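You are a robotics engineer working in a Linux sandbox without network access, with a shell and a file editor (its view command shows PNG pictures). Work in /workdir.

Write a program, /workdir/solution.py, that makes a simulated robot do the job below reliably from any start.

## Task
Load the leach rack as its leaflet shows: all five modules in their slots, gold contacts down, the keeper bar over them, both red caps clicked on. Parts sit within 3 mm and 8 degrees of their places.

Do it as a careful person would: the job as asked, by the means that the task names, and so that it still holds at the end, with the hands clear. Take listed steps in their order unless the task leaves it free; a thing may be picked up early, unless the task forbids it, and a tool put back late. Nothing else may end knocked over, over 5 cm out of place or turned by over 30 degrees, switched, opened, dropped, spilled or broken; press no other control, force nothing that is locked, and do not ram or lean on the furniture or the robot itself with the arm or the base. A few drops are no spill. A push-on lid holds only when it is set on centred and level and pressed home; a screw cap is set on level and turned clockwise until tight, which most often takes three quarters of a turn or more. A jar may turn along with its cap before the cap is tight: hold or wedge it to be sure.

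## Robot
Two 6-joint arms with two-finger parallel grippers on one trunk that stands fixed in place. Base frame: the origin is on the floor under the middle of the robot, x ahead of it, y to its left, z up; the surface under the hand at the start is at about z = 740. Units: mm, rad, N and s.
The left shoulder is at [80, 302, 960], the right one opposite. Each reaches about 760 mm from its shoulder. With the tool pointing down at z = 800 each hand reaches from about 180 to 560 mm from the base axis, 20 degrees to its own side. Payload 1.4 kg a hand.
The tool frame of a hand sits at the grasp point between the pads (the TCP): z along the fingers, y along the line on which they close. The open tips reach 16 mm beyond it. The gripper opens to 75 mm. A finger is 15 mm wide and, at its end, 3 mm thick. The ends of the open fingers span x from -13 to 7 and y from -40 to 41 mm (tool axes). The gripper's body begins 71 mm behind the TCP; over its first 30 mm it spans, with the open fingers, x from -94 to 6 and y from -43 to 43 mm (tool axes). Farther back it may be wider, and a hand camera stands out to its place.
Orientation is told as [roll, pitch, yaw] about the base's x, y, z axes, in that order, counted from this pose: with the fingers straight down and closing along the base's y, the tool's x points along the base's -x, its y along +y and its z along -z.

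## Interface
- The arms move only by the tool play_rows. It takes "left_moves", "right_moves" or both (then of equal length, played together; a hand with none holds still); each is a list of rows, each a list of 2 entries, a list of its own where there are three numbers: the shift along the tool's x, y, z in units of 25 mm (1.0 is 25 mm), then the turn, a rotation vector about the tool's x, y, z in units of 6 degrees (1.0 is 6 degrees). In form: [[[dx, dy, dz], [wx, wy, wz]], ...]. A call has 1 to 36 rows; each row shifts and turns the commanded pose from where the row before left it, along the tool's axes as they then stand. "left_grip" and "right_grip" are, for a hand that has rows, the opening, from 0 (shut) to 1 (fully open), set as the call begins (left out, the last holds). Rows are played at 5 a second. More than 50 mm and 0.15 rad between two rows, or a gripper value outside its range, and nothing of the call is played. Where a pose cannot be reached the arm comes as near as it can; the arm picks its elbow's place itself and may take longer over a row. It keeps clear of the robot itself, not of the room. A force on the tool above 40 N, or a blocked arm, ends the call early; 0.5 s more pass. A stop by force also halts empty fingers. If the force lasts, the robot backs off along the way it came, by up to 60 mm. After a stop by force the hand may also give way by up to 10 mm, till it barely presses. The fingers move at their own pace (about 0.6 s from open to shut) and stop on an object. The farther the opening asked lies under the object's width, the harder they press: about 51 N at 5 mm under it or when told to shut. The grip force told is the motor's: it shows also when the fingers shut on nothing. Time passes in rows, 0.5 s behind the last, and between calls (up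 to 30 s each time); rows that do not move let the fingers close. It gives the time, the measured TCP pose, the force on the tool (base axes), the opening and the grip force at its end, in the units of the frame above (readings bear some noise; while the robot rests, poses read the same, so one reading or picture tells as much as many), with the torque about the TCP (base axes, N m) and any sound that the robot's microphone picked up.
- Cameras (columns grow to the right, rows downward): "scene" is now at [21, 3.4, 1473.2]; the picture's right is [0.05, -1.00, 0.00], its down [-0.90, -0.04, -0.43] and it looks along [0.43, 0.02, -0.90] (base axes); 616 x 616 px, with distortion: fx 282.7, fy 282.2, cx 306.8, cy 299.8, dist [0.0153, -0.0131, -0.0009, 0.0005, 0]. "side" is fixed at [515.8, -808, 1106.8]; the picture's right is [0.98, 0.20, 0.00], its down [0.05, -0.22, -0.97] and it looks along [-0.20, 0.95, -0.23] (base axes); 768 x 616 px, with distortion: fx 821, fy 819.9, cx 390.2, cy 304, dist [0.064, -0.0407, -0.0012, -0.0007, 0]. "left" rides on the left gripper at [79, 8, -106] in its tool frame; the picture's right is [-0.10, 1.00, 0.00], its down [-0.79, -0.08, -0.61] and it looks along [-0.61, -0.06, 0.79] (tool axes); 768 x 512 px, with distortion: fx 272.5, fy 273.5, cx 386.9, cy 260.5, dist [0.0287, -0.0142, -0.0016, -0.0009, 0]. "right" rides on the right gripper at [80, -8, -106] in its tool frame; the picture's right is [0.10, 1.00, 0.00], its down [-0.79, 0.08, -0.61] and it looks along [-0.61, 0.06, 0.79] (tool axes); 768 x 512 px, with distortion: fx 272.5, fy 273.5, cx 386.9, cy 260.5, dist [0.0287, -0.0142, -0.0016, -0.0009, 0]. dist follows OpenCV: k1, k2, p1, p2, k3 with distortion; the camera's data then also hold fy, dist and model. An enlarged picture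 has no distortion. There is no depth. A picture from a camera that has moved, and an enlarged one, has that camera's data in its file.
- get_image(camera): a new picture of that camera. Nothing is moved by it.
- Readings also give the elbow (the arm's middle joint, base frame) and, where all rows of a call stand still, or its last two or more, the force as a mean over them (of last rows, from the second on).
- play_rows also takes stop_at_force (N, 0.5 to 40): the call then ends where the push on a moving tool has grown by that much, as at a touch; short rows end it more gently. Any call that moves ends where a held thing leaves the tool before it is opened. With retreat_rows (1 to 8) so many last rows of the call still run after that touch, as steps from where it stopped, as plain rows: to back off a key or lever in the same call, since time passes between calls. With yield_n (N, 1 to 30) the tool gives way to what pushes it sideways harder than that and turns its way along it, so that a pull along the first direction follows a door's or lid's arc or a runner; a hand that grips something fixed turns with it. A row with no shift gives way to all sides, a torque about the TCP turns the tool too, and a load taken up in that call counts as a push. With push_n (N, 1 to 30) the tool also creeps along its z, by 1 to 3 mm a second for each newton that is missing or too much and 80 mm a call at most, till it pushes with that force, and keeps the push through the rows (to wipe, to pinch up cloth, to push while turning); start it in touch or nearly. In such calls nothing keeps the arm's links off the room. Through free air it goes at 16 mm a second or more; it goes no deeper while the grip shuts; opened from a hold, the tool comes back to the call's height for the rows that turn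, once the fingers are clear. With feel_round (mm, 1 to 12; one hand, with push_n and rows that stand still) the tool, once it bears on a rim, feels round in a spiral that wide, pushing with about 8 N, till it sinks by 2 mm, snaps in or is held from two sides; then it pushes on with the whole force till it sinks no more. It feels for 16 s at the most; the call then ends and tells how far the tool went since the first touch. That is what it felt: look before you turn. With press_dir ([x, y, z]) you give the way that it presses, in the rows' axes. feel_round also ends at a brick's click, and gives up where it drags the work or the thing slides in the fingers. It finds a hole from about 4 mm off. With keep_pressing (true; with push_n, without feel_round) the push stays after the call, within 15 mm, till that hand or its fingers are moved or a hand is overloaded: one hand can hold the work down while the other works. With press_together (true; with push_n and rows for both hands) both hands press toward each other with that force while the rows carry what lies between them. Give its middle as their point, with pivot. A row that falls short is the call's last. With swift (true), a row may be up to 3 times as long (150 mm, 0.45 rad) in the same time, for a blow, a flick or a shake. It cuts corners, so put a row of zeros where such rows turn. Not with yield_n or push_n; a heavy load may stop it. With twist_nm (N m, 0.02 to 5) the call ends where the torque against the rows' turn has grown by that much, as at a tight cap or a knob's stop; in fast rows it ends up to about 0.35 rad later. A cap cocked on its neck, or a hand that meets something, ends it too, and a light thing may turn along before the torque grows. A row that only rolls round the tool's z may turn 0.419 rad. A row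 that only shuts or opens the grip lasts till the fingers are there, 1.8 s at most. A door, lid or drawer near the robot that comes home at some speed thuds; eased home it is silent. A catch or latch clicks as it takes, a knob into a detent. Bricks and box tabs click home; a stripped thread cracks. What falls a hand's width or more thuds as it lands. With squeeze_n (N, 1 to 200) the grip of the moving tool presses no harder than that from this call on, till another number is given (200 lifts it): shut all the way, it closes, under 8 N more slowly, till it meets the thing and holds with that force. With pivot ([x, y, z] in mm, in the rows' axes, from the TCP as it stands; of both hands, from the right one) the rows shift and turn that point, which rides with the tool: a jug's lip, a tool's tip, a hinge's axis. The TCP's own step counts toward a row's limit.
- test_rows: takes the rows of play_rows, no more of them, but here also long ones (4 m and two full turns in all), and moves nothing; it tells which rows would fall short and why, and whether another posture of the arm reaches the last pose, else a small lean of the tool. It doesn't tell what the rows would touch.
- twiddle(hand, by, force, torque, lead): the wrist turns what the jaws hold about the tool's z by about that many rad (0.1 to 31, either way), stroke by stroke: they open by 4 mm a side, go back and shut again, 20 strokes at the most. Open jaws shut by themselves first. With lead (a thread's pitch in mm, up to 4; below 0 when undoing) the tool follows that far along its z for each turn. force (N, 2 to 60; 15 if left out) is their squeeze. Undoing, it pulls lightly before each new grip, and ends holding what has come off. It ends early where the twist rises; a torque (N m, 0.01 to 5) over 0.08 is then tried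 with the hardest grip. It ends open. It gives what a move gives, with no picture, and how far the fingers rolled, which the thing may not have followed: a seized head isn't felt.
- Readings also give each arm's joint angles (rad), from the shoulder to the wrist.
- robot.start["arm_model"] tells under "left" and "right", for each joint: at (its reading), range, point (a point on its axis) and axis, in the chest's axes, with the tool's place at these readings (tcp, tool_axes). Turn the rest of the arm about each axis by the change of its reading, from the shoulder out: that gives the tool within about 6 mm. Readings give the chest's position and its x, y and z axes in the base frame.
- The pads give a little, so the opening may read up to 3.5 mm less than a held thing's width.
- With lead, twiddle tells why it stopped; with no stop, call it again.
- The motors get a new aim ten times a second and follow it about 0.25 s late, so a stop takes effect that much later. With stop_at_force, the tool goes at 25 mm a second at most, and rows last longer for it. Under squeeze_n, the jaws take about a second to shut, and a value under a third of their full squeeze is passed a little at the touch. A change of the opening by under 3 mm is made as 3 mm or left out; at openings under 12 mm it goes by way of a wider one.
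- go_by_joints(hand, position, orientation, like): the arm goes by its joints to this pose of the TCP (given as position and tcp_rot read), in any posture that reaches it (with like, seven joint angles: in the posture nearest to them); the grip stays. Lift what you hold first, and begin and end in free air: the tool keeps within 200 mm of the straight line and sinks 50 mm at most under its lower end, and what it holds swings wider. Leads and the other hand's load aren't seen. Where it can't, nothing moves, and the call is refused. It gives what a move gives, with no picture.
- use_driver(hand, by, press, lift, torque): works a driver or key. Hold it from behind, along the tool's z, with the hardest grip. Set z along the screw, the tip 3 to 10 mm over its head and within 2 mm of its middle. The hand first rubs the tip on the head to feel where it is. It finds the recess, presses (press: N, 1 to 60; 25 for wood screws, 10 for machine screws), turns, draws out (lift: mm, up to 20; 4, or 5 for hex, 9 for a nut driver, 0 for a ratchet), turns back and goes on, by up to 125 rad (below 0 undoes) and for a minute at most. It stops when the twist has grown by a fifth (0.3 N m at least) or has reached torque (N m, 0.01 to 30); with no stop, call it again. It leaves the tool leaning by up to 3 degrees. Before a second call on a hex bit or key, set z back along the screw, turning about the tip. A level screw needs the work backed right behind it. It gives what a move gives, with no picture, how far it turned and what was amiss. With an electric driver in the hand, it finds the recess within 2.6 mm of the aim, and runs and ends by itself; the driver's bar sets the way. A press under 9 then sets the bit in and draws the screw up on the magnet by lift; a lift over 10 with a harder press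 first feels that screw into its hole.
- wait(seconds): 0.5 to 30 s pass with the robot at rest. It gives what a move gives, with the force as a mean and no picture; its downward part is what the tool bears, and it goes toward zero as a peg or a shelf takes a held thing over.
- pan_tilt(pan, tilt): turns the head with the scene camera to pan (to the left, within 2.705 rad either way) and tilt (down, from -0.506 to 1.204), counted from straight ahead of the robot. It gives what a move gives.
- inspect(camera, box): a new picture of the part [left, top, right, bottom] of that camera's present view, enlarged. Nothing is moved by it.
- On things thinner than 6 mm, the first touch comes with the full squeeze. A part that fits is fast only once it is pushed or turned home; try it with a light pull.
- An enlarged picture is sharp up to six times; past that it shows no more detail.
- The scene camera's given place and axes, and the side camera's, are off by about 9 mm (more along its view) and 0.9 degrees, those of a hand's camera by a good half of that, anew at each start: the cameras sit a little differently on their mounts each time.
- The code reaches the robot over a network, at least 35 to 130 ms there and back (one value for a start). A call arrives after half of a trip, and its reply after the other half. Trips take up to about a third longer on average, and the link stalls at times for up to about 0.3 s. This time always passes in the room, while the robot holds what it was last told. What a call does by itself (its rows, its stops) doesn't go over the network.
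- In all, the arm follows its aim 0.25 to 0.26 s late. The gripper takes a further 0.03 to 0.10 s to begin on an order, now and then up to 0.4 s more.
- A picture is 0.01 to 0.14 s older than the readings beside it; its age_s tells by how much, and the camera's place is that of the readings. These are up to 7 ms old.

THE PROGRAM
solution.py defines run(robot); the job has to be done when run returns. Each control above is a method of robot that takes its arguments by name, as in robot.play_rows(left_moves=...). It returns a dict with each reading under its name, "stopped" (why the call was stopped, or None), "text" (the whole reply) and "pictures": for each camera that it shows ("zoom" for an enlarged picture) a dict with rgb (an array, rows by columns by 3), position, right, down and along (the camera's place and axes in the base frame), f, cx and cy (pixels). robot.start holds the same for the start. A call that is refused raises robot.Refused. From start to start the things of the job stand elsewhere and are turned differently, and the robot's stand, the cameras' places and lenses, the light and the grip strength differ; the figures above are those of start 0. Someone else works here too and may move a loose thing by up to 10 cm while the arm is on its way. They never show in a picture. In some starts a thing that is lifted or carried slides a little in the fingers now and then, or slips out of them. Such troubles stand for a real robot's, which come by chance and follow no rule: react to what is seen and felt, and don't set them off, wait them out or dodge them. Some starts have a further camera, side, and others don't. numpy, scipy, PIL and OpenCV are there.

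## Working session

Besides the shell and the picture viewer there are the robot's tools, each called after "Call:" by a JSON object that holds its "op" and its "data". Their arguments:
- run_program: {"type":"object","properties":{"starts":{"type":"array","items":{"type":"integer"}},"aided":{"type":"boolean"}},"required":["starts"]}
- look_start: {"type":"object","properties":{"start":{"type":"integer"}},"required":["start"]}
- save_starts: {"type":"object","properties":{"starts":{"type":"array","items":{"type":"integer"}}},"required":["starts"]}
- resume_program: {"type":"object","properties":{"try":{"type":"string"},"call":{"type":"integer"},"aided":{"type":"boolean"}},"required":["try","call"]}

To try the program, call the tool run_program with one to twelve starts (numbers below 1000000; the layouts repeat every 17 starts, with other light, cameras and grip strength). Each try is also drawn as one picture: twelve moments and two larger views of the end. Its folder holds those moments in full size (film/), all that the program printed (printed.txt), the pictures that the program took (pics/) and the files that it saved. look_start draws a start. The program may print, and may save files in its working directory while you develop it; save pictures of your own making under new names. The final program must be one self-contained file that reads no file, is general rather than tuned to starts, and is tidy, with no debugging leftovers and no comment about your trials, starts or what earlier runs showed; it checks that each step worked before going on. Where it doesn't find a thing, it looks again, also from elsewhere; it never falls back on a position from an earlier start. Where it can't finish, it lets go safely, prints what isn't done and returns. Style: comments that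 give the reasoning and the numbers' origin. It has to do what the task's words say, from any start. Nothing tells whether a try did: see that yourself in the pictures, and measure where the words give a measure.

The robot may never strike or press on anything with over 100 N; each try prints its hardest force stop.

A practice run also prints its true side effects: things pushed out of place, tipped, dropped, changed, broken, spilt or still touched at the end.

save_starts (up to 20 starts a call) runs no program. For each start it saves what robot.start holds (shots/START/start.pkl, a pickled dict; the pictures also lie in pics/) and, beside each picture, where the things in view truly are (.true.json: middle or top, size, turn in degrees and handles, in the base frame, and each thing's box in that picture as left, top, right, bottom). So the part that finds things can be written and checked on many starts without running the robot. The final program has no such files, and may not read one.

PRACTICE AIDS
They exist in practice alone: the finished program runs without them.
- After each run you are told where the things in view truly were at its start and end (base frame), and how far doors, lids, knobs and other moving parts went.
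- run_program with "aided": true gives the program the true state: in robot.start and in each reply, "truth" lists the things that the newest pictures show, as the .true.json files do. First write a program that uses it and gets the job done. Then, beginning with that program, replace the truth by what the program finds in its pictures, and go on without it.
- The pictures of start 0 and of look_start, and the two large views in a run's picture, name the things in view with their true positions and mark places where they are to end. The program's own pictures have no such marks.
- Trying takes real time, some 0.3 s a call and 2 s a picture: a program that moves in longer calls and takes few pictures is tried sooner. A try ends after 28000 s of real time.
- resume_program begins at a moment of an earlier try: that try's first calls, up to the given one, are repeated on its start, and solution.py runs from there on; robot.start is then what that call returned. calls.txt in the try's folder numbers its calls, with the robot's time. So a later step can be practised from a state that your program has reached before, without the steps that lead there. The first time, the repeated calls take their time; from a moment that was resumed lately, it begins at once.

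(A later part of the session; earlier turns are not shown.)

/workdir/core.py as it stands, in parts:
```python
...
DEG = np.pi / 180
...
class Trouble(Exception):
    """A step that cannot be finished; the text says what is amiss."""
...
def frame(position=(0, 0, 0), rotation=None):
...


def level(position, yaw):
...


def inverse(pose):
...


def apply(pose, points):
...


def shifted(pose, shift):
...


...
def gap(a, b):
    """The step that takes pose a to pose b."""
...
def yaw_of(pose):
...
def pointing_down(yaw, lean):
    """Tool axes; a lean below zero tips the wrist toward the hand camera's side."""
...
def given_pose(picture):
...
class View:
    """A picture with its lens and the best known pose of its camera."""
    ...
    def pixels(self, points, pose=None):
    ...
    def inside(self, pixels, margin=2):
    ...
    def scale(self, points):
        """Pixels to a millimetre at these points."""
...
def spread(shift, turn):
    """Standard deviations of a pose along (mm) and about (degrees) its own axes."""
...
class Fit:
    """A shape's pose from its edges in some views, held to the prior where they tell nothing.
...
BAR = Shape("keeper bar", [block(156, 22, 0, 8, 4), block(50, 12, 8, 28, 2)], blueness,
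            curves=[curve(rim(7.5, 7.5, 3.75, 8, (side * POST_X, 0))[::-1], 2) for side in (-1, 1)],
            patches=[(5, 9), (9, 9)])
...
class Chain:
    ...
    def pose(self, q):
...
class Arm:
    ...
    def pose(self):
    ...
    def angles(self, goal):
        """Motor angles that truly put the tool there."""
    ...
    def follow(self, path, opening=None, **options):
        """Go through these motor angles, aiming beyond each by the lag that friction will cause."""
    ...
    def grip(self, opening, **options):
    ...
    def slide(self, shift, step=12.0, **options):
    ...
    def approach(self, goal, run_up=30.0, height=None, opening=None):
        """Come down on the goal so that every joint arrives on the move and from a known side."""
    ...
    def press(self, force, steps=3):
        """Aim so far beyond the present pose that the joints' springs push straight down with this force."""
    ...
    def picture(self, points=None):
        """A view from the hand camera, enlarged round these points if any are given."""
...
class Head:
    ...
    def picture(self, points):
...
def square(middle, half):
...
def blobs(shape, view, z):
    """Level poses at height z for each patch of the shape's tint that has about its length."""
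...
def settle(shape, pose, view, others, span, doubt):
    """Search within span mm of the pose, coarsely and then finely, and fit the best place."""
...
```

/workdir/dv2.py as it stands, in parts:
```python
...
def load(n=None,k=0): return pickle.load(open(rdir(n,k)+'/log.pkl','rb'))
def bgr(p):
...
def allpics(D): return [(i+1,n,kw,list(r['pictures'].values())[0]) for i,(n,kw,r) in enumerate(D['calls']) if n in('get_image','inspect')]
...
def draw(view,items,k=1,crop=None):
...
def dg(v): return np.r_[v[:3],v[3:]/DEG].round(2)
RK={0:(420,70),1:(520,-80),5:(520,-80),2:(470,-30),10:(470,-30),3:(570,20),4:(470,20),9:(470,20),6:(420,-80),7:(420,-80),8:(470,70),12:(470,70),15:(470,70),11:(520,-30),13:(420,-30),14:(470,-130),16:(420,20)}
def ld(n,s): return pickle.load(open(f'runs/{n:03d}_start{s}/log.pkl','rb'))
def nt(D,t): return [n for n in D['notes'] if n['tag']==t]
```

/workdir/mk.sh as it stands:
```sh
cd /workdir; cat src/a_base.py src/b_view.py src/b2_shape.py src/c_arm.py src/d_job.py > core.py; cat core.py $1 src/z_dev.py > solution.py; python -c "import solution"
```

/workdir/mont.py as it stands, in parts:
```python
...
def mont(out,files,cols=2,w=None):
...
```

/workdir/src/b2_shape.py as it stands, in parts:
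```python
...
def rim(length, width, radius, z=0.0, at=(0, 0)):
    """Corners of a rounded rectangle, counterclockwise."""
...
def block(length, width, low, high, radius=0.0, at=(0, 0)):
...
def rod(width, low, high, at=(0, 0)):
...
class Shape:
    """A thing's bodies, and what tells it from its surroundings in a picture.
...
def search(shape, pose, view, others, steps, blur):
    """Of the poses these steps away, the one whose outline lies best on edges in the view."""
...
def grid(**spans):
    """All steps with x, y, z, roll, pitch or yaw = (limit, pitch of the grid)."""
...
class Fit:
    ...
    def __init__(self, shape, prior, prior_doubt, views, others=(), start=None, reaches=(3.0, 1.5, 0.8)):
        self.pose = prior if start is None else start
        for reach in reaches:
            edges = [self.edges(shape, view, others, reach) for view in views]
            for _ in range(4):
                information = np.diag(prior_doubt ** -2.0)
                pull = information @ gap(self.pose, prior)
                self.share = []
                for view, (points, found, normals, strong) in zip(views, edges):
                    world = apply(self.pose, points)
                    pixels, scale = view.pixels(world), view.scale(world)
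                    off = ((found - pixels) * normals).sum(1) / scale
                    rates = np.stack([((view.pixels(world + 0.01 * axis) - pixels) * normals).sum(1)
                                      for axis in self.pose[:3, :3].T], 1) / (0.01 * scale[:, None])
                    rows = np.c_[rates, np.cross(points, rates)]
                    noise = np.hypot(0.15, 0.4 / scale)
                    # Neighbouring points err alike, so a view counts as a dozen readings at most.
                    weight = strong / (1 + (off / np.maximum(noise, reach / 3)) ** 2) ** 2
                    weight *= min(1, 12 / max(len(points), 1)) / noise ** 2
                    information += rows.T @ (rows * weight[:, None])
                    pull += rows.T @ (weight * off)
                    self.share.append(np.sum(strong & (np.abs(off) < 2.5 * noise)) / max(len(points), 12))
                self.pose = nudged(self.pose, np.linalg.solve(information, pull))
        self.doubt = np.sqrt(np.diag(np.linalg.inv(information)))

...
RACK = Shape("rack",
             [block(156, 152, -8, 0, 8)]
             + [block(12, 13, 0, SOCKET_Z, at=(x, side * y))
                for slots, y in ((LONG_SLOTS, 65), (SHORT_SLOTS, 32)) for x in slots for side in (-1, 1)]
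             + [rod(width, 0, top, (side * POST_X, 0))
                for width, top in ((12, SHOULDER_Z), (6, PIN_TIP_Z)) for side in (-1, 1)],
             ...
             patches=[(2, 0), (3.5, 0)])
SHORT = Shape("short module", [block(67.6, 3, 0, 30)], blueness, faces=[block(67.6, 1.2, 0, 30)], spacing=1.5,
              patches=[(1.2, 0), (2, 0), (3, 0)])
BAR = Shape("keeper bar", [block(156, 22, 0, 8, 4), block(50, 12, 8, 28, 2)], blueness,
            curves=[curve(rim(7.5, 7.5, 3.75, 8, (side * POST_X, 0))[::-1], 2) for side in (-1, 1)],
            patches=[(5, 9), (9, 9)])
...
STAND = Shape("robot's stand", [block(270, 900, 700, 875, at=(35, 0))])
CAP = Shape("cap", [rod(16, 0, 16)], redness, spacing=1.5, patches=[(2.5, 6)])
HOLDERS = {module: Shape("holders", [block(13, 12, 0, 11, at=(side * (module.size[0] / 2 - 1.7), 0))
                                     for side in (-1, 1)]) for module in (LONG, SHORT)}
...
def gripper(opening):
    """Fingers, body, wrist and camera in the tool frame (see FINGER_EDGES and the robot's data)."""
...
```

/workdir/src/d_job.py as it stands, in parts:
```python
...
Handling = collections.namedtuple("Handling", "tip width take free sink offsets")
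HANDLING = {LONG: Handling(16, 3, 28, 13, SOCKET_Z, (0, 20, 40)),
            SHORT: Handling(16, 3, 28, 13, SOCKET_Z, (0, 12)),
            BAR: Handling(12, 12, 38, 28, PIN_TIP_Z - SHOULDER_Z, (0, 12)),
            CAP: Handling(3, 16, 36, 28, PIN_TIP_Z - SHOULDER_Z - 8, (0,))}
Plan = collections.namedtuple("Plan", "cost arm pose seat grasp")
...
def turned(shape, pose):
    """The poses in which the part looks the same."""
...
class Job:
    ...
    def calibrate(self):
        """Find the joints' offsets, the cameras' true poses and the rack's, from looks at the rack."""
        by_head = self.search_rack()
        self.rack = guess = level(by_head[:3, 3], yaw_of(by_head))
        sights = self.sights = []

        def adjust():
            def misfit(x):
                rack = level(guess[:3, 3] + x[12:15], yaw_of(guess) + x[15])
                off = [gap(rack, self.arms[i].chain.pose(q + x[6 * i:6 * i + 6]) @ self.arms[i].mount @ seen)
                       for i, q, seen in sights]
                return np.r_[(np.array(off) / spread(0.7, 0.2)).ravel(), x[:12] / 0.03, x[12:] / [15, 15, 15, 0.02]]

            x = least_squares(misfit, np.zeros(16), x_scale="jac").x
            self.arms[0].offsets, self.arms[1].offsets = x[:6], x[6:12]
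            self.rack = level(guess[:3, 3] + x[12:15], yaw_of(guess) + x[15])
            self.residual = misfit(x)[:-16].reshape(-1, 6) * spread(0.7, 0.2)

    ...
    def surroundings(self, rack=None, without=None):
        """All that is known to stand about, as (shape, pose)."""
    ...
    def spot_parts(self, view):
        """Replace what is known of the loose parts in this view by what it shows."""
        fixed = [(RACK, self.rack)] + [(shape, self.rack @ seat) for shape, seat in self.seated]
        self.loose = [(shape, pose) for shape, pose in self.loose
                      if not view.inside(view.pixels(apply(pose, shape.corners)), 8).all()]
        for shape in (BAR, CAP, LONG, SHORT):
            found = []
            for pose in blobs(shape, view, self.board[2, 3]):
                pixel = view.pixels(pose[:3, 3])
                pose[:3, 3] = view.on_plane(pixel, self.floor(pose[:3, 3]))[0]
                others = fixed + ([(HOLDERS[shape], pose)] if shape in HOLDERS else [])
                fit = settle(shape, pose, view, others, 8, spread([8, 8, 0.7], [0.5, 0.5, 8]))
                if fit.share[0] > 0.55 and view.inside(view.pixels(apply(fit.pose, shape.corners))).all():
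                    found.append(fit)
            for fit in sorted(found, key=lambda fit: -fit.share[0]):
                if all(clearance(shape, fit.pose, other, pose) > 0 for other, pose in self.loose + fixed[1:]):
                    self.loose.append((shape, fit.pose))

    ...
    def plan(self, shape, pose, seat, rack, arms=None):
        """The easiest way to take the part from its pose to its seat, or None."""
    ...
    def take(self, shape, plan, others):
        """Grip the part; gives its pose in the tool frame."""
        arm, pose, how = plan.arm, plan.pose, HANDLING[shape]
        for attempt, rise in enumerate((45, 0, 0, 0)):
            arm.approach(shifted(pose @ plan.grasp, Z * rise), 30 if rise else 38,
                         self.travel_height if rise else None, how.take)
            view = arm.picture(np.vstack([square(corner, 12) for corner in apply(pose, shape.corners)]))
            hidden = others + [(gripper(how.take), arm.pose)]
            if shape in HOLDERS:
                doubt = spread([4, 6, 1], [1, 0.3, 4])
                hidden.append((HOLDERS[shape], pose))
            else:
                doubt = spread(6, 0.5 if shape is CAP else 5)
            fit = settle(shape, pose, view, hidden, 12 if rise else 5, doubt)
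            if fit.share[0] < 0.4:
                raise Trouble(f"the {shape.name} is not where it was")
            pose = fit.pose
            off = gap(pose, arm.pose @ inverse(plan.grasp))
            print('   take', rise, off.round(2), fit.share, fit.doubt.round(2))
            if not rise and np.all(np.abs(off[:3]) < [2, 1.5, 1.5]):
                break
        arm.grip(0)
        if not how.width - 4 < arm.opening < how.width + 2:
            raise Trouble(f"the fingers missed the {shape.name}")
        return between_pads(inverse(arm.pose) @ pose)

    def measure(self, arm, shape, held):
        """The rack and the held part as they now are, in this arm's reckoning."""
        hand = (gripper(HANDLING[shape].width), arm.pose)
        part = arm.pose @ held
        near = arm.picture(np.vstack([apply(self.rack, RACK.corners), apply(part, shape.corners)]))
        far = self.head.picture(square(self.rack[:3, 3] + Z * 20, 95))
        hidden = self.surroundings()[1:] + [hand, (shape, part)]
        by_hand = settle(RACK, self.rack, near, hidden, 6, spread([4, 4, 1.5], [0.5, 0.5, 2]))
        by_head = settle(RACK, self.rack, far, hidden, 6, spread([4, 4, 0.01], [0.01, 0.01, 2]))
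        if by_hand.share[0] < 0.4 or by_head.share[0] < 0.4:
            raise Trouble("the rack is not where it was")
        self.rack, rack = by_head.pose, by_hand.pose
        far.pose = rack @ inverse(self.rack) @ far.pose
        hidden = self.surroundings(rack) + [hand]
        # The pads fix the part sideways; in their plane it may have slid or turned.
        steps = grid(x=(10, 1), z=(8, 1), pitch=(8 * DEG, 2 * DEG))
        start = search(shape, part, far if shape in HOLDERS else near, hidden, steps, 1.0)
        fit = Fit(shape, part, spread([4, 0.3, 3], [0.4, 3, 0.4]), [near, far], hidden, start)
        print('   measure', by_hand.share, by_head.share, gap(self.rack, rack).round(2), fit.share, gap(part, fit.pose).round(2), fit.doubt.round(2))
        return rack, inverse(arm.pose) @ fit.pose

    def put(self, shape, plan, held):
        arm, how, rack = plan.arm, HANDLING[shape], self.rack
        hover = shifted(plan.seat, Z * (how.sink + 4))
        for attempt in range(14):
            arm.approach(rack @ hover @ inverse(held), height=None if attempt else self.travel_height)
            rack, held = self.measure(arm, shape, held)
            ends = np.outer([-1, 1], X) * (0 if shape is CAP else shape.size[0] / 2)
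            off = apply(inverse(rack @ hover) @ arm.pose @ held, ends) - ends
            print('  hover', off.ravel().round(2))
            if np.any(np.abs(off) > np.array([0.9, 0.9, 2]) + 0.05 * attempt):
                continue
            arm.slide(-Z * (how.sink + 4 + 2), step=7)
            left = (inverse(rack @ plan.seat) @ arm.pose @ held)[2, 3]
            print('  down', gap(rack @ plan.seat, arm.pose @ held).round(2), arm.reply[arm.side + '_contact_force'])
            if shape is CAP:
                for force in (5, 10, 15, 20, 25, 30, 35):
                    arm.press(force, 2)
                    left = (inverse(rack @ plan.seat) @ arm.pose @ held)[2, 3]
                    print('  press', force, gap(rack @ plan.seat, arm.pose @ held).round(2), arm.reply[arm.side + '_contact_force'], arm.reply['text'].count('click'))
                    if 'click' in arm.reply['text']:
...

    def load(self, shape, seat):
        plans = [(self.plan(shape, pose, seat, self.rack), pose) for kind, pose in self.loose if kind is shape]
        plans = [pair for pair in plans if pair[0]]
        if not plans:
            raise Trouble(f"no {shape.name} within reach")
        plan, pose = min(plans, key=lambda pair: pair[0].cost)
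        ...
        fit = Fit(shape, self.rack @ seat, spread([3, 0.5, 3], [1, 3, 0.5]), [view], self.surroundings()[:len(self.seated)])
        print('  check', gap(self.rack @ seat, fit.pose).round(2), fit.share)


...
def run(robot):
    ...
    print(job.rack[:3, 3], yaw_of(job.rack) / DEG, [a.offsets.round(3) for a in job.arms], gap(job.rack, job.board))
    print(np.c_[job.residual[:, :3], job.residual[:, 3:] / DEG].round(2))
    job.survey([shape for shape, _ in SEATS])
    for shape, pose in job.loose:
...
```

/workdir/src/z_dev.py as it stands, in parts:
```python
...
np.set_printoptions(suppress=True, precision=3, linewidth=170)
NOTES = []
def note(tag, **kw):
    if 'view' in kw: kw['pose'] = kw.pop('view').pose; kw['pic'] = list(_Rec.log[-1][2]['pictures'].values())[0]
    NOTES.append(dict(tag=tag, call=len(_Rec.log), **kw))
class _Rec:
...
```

View /workdir/v/a.png

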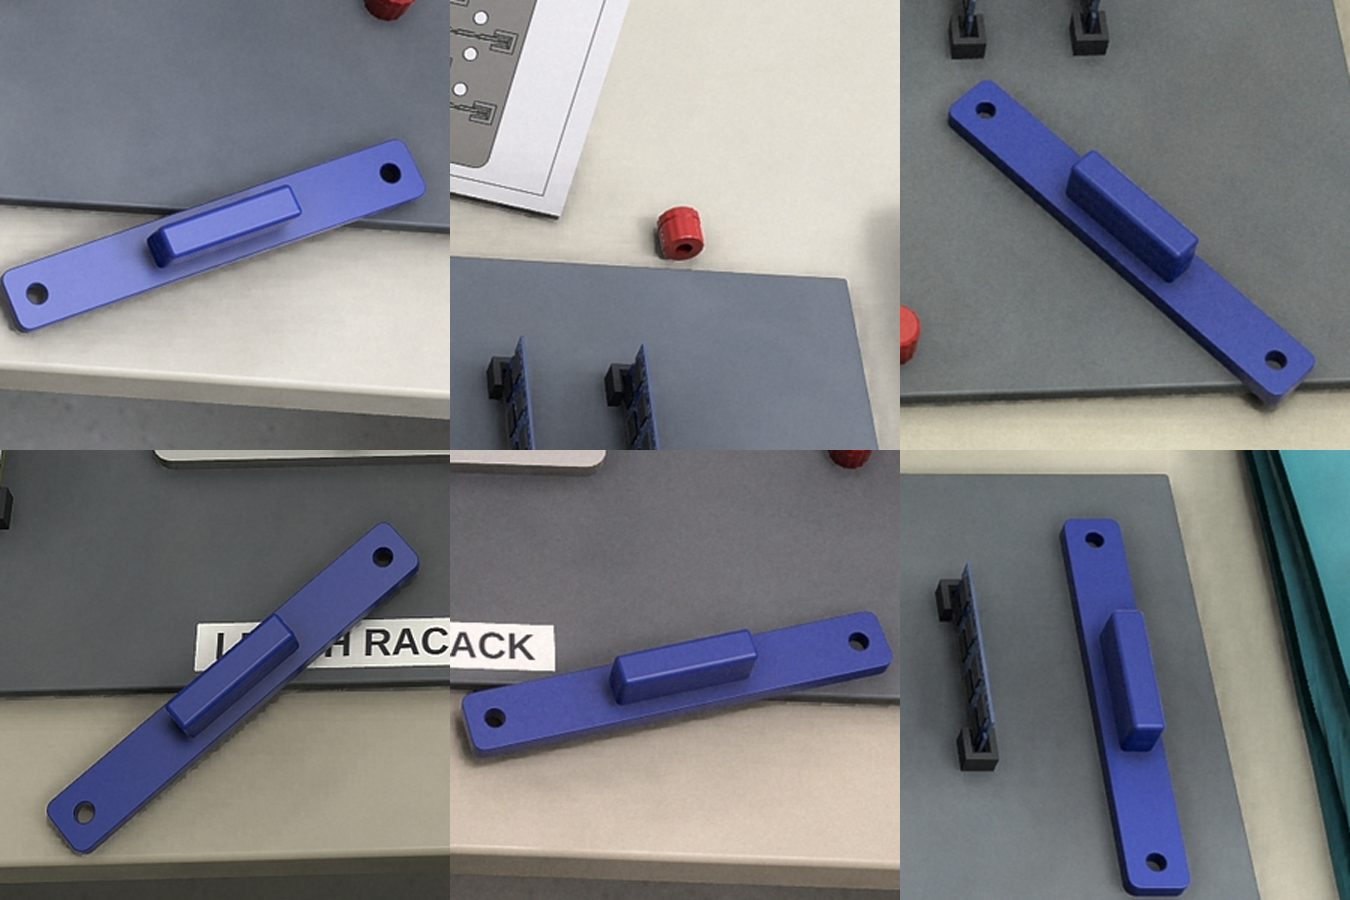

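```bash
cd /workdir && cat > t10.py <<'E'
from dv2 import *
import json
ims=[]
for s,name,k in ((1,'keeper bar',0),(3,'keeper bar',0),(8,'keeper bar',0),(11,'keeper bar',0),(13,'keeper bar',0),(14,'keeper bar',0)):
    D=ld(12,s);L=nt(D,'loose')[0]
    T=json.load(open(glob.glob(f'shots/{s}/pics/*scene*.true.json')[0]))['things']
    t=[t for t in T if t['name']==name][k]
    off=L['rack'][:3,3]-[*RK[s],756.3];c=np.array(t['centre'])+off
    best=None
    for i,n,kw,p in allpics(D):
        if i<=L['call'] and kw.get('camera')=='scene' and n=='inspect':
            v=View(p,given_pose(p)@L['error']);u=v.pixels(c)
            if v.inside(u,5):
                sc=v.scale(c)+min(min(u.min(),(v.size-u).min()),200)/100
                if best is None or sc>best[0]: best=(sc,i,p,u,v)
    _,i,p,u,v=best
    print(s,[ (b[:3,3].round(),round(yaw_of(b)/DEG)) for b in blobs(BAR,v,L['board'][2,3])],c,t['yaw'])
    P=level(c-Z*14,(t['yaw']+90)*DEG)
    f=settle(BAR,P,v,[],8,spread([8,8,1],[6,6,8]));f=Fit(BAR,P,spread([8,8,1],[6,6,8]),[v],[],f.pose)
    print('   ',f.share,dg(gap(P,f.pose)),dg(f.doubt))
    im=draw(v,[(BAR,f.pose,[],(0,255,255))],2);im=cv2.copyMakeBorder(im,300,300,300,300,0);x,y=(u*2).astype(int);ims.append(im[y:y+600,x:x+600])
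mont('v/a.png',ims,3,560)
E
python t10.py
```

```text
1 [(array([ 341., -218.,  746.]), 112)] [ 343.    -221.289  757.622] 23.0
    [np.float64(0.82)] [ 0.65 -2.31  0.27 -8.39  2.2  -1.28] [0.45 0.21 1.   2.26 0.57 0.15]
3 [(array([ 465., -154.,  749.]), 41)] [ 464.646 -152.366  762.697] -50.0
    [np.float64(0.6076555023923444)] [ 1.07 -2.9   0.23 -4.85  0.58  0.38] [0.43 0.46 0.99 0.86 0.88 0.42]
8 [(array([306., 110., 749.]), 133)] [306.863 114.312 762.275] -139.0
    [np.float64(0.49514563106796117)] [ 3.28 -1.32  0.27  0.73 -3.56  1.42] [0.29 0.51 0.97 3.98 2.68 1.02]
11 [(array([ 357., -124.,  746.]), 105)] [ 355.995 -123.257  759.69 ] 15.0
    [np.float64(0.8009708737864077)] [-2.79 -1.2  -0.08 -2.04 -1.56  0.91] [0.43 0.37 0.99 0.76 0.77 0.31]
13 [(array([ 422., -264.,  743.]), 179)] [ 428.649 -265.342  757.153] -90.0
    [np.float64(0.5686274509803921)] [-3.78  0.18 -0.   -1.54  0.76 -1.27] [0.61 0.41 0.99 0.82 0.42 0.22]
14 [(array([ 464., -360.,  746.]), 180)] [ 466.917 -360.035  759.537] -90.0
    [np.float64(0.6666666666666666)] [ 0.67 -0.78 -0.01 -3.15  0.77  0.1 ] [0.67 0.49 0.99 0.9  0.43 0.27]
```

View /workdir/v/a.png

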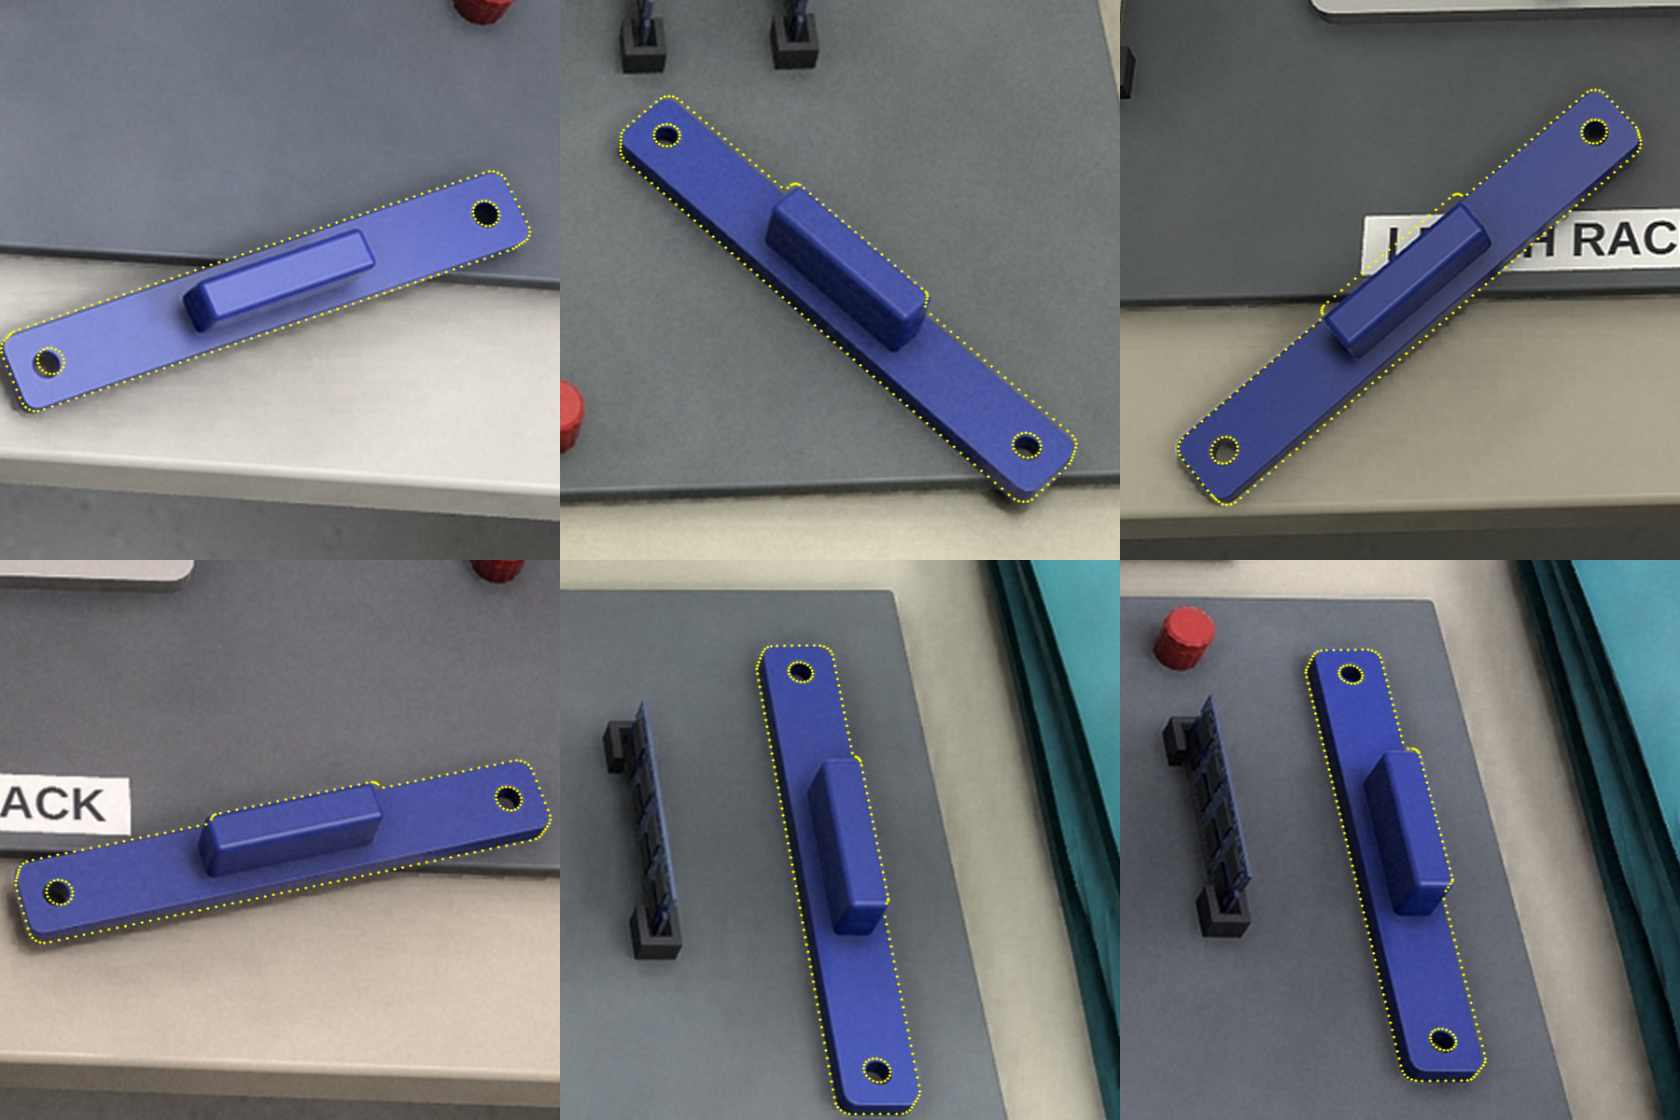

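```bash
cd /workdir && cat > e8.py <<'E'
def run(robot):
    for box in ([245,435,373,538],[325,430,453,533],[400,435,528,538],[395,330,523,433]):
        robot.inspect(camera='side',box=box)
E
sh mk.sh e8.py
```

```text
(no output)
```

Call:
{"op": "run_program", "data": {"starts": [0]}}

```text
start 0: the program ran to its end; ended at 0 s after 4 calls; force stops 0; side effects: none; picture: runs/013_start0/film.png
truly, at the start (base frame, mm): scrap module middle [390.0, 205.0, 764.0], turned 0.0 degrees; laptop scrap module middle [430.0, -60.0, 763.0], turned 0.0 degrees; scrap module middle [390.0, 250.0, 764.0], turned 0.0 degrees; laptop scrap module middle [430.0, -105.0, 763.0], turned 0.0 degrees; scrap module middle [390.0, 295.0, 764.0], turned 0.0 degrees; keeper bar middle [275.0, -80.0, 762.0], turned -7.0 degrees; post cap middle [358.0, -68.0, 756.0], turned 126.0 degrees; post cap middle [308.0, 134.0, 757.0], turned 171.0 degrees; folded scrub top middle [409.0, -374.0, 769.0], turned -89.0 degrees; folded scrub top middle [426.0, -369.0, 749.0], turned -91.0 degrees; blue scrub top middle [420.0, 535.0, 758.0], its own corners (two of the hem, then the upper outer ends) [[337.0, 731.0, 742.0], [204.0, 380.0, 741.0], [512.0, 314.0, 741.0], [481.0, 813.0, 747.0]], the middle of its top edge [535.0, 536.0, 752.0], 38% lying open; rack kit board middle [390.0, 70.0, 749.0], turned -90.0 degrees; leach rack middle [420.0, 70.0, 776.0], turned -90.0 degrees
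truly, at the end (base frame, mm): scrap module middle [390.0, 205.0, 764.0], turned 0.0 degrees; laptop scrap module middle [430.0, -60.0, 763.0], turned 0.0 degrees; scrap module middle [390.0, 250.0, 764.0], turned 0.0 degrees; laptop scrap module middle [430.0, -105.0, 763.0], turned 0.0 degrees; scrap module middle [390.0, 295.0, 764.0], turned 0.0 degrees; keeper bar middle [275.0, -80.0, 762.0], turned -7.0 degrees; post cap middle [358.0, -68.0, 756.0], turned 126.0 degrees; post cap middle [308.0, 134.0, 757.0], turned 171.0 degrees; folded scrub top middle [409.0, -374.0, 769.0], turned -89.0 degrees; folded scrub top middle [426.0, -369.0, 749.0], turned -91.0 degrees; blue scrub top middle [420.0, 535.0, 758.0], its own corners (two of the hem, then the upper outer ends) [[337.0, 731.0, 742.0], [204.0, 380.0, 741.0], [512.0, 314.0, 741.0], [481.0, 813.0, 747.0]], the middle of its top edge [535.0, 536.0, 752.0], 38% lying open; rack kit board middle [390.0, 70.0, 749.0], turned -90.0 degrees; leach rack middle [420.0, 70.0, 776.0], turned -90.0 degrees
```

```bash
cd /workdir && python - <<'E'
from dv2 import *
D=ld(13,0);P=allpics(D);mont('v/a.png',[bgr(p[3]) for p in P],2)
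for p in P: print(p[3]['f'],p[3]['cx'],p[3]['cy'],p[3]['rgb'].shape,p[3]['position'],p[3]['along'])
E
```

```text
4915.4 868.2 -783.1 (614, 768, 3) [ 515.8 -808.  1106.8] [-0.198  0.954 -0.225]
4923.2 390.9 -755.7 (614, 768, 3) [ 515.8 -808.  1106.8] [-0.198  0.954 -0.225]
4919.4 -57.4 -784.3 (614, 768, 3) [ 515.8 -808.  1106.8] [-0.198  0.954 -0.225]
4896.2 -25.9 -155.5 (614, 768, 3) [ 515.8 -808.  1106.8] [-0.198  0.954 -0.225]
```

View /workdir/v/a.png

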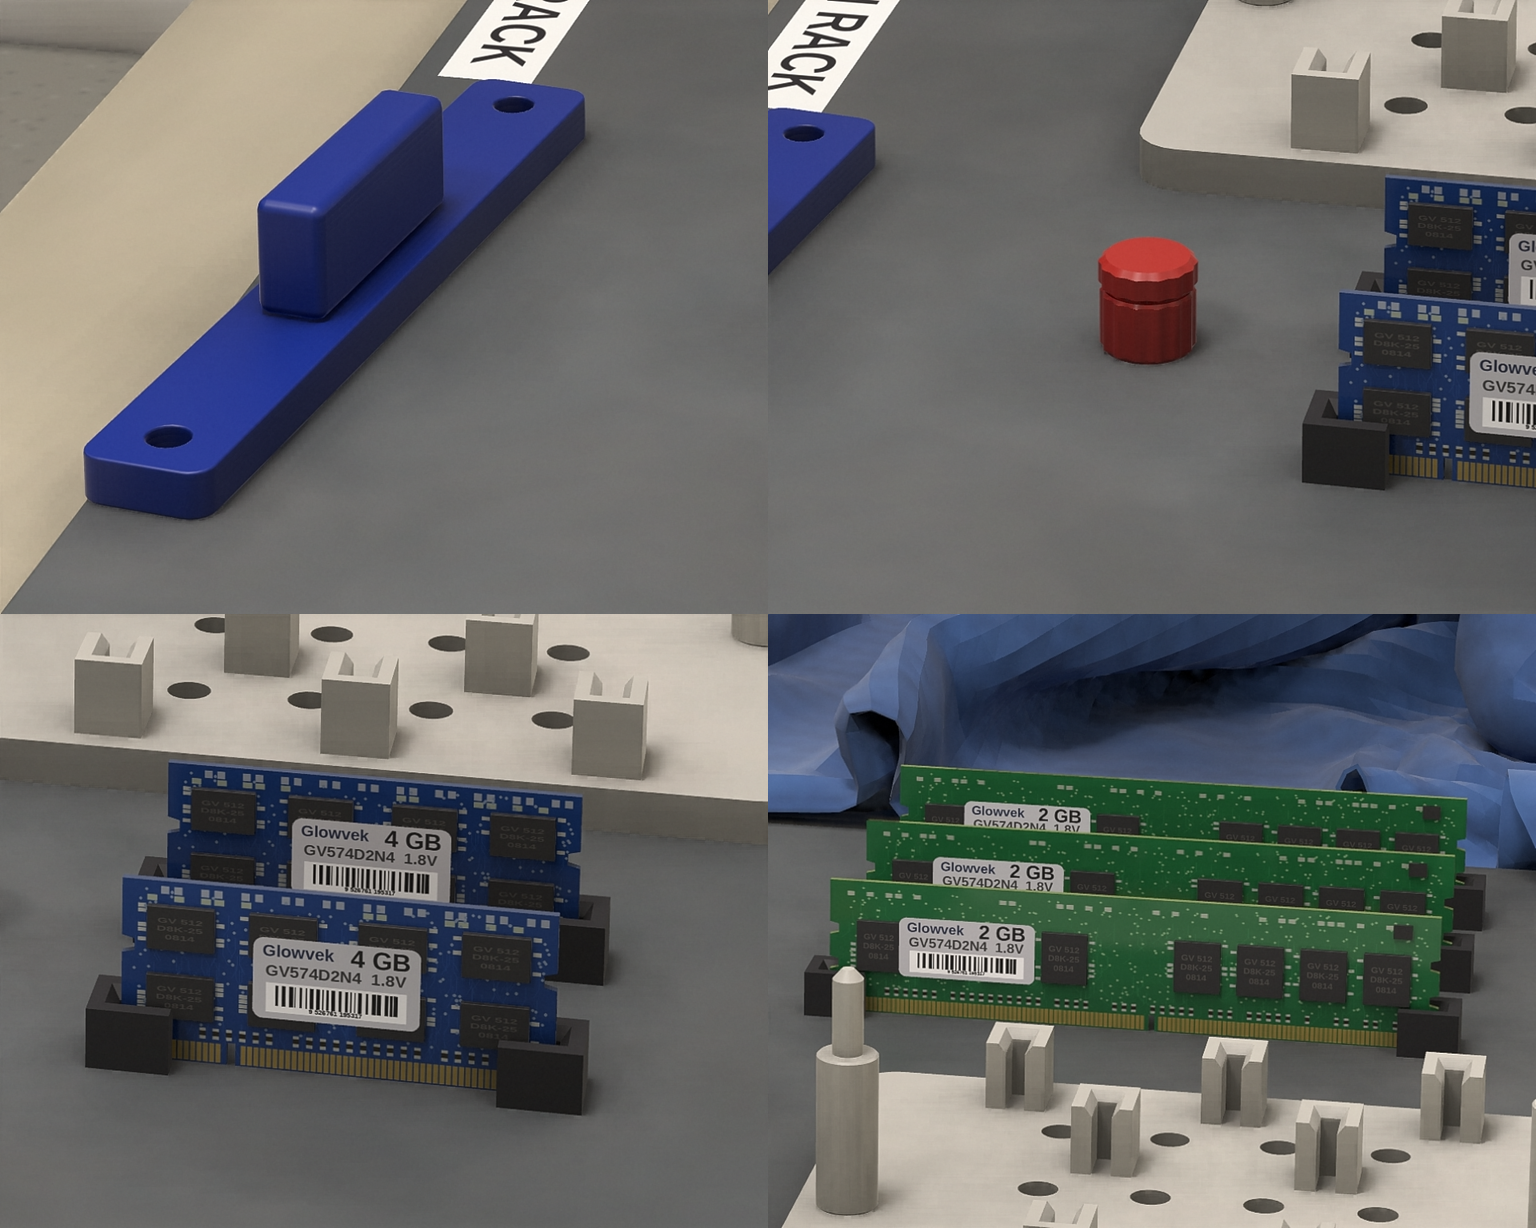

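```bash
cd /workdir && python - <<'E'
import re
p='src/b2_shape.py';s=open(p).read()
s=s.replace("faces=[block(67.6, 1.2, 0, 30)]","faces=[block(67.6, 1.2, 3, 30)]")
s=s.replace("self.share.append(np.sum(strong & (np.abs(off) < 2.5 * noise)) / max(len(points), 12))",
"self.share.append(np.sum(strong & (np.abs(off) < np.hypot(0.5, 1.7 / scale))) / max(len(points), 12))")
s=s.replace("rim(7.5, 7.5, 3.75, 8,","rim(7, 7, 3.5, 8,")
s=s.replace('CAP = Shape("cap", [rod(16, 0, 16)]','CAP = Shape("cap", [rod(15.6, 0, 16)]')
open(p,'w').write(s)
p='src/d_job.py';s=open(p).read()
s=s.replace("""                return np.r_[(np.array(off) / spread(0.7, 0.2)).ravel(), x[:12] / 0.03, x[12:] / [15, 15, 15, 0.02]]
""","""                # The offsets may turn the tool by degrees, but they shift it by some millimetres only.
                shifts = [gap(arm.chain.pose(q), arm.chain.pose(q + x[6 * i:6 * i + 6]))[:3]
                          for i, (arm, q) in enumerate(zip(self.arms, middles))]
                return np.r_[(np.array(off) / spread(0.7, 0.2)).ravel(), x[:12] / 0.06, np.ravel(shifts) / 5,
                             x[12:] / [15, 15, 15, 0.02]]
""")
s=s.replace("""        sights = self.sights = []
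""","""        sights = self.sights = []
        middles = [arm.angles(frame([400, arm.sign * 150, 820], pointing_down(0, 0))) for arm in self.arms]
""")
s=s.replace("misfit(x)[:-16]","misfit(x)[:-22]")
s=s.replace("""                fit = settle(shape, pose, view, others, 8, spread([8, 8, 0.7], [0.5, 0.5, 8]))
""","""                tilt = 5 if shape is BAR else 0.5
                fit = settle(shape, pose, view, others, 8, spread([8, 8, 0.7], [tilt, tilt, 8]))
""")
a=s.index("    def measure(");b=s.index("    def load(")
s=s[:a]+'''    def measure(self, arm, shape, held):
        """The rack and the held part as they now are, in this arm's reckoning."""
        hand = (gripper(HANDLING[shape].width), arm.pose)
        part = arm.pose @ held
        near = arm.picture(np.vstack([apply(self.rack, RACK.corners), apply(part, shape.corners)]))
        far = self.head.picture(square(self.rack[:3, 3] + Z * 30, 105))
        hidden = self.surroundings()[1:] + [hand, (shape, part)]
        by_hand = settle(RACK, self.rack, near, hidden, 6, spread([4, 4, 1.5], [0.5, 0.5, 2]))
        by_head = settle(RACK, self.rack, far, hidden, 6, spread([4, 4, 0.01], [0.01, 0.01, 2]))
        if by_hand.share[0] < 0.4 or by_head.share[0] < 0.4:
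            raise Trouble("the rack is not where it was")
        self.rack, rack = by_head.pose, by_hand.pose
        far.pose = rack @ inverse(self.rack) @ far.pose
        hidden = self.surroundings(rack) + [hand]
        # The pads fix the part sideways; in their plane it may have slid or turned.
        steps = grid(x=(10, 1), z=(8, 1), pitch=(8 * DEG, 2 * DEG))
        doubt = spread([3, 0.3, 2], [0.4, 2, 0.4])
        fit = Fit(shape, part, doubt, [near, far], hidden)
        slid = Fit(shape, part, doubt, [near, far], hidden, search(shape, part, far if shape in HOLDERS else near, hidden, steps, 1.0))
        if sum(slid.share) > sum(fit.share) + 0.15:
            print('   slid', fit.share)
            fit = slid
        print('   measure', len(_Rec.log), np.round(by_hand.share + by_head.share, 2), dg(gap(self.rack, rack)), np.round(fit.share, 2), dg(gap(part, fit.pose)), dg(fit.doubt))
        return rack, inverse(arm.pose) @ fit.pose

    def put(self, shape, plan, gripped):
        arm, how, rack, held = plan.arm, HANDLING[shape], self.rack, gripped
        ends = np.outer([-1, 1], X) * (0 if shape is CAP else shape.size[0] / 2)
        for attempt in range(10):
            rise = how.sink + (4 if attempt else 20)
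            hover = shifted(plan.seat, Z * rise)
            arm.approach(rack @ hover @ inverse(held), height=None if attempt else self.travel_height)
            rack, held = self.measure(arm, shape, gripped)
            off = apply(inverse(rack @ hover) @ arm.pose @ held, ends) - ends
            print('  hover', off.ravel().round(2))
            if not attempt or np.any(np.abs(off) > np.array([0.9, 0.9, 2]) + 0.05 * attempt):
                continue
            arm.slide(-Z * (rise + 2), step=7)
            rack, held = self.measure(arm, shape, gripped)
            left = apply(inverse(rack @ plan.seat) @ arm.pose @ held, ends)[:, 2].max()
            print('  down', dg(gap(rack @ plan.seat, arm.pose @ held)), arm.reply[arm.side + '_contact_force'])
            if shape is CAP:
                for force in (5, 10, 15, 20, 25, 30, 35):
                    arm.press(force, 2)
                    print('  press', force, dg(gap(rack @ plan.seat, arm.pose @ held)), arm.reply[arm.side + '_contact_force'], arm.reply['text'].count('click'))
                    if 'click' in arm.reply['text']:
                        print(arm.reply['text'][-300:])
                        break
                arm.press(0)
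            if left < 6 or shape is CAP:
                arm.wanted = arm.motors
                arm.follow([arm.wanted])
                arm.grip(how.free)
                arm.slide(Z * 40)
                return
        raise Trouble(f"the {shape.name} does not go into its place")

'''+s[b:]
s=s.replace("CAP: Handling(3, 16,","CAP: Handling(5, 16,")
s=s.replace("print('   take', rise, off.round(2), fit.share, fit.doubt.round(2))","print('   take', len(_Rec.log), rise, dg(off), np.round(fit.share, 2), dg(fit.doubt))")
s=s.replace("print('  check', gap(self.rack @ seat, fit.pose).round(2), fit.share)","print('  check', len(_Rec.log), dg(gap(self.rack @ seat, fit.pose)), np.round(fit.share, 2))")
s=s.replace("    print(np.c_[job.residual[:, :3], job.residual[:, 3:] / DEG].round(2))\n","    print('residual', dg(np.sqrt((job.residual ** 2).mean(0))))\n")
open(p,'w').write(s)
p='src/z_dev.py';s=open(p).read()
s=s.replace("NOTES = []\n","NOTES = []\ndef dg(v): return '[' + ' '.join('%.1f' % a for a in np.r_[v[:3], v[3:] / DEG]) + ']'\n")
open(p,'w').write(s)
E
sh mk.sh
```

```text
(no output)
```

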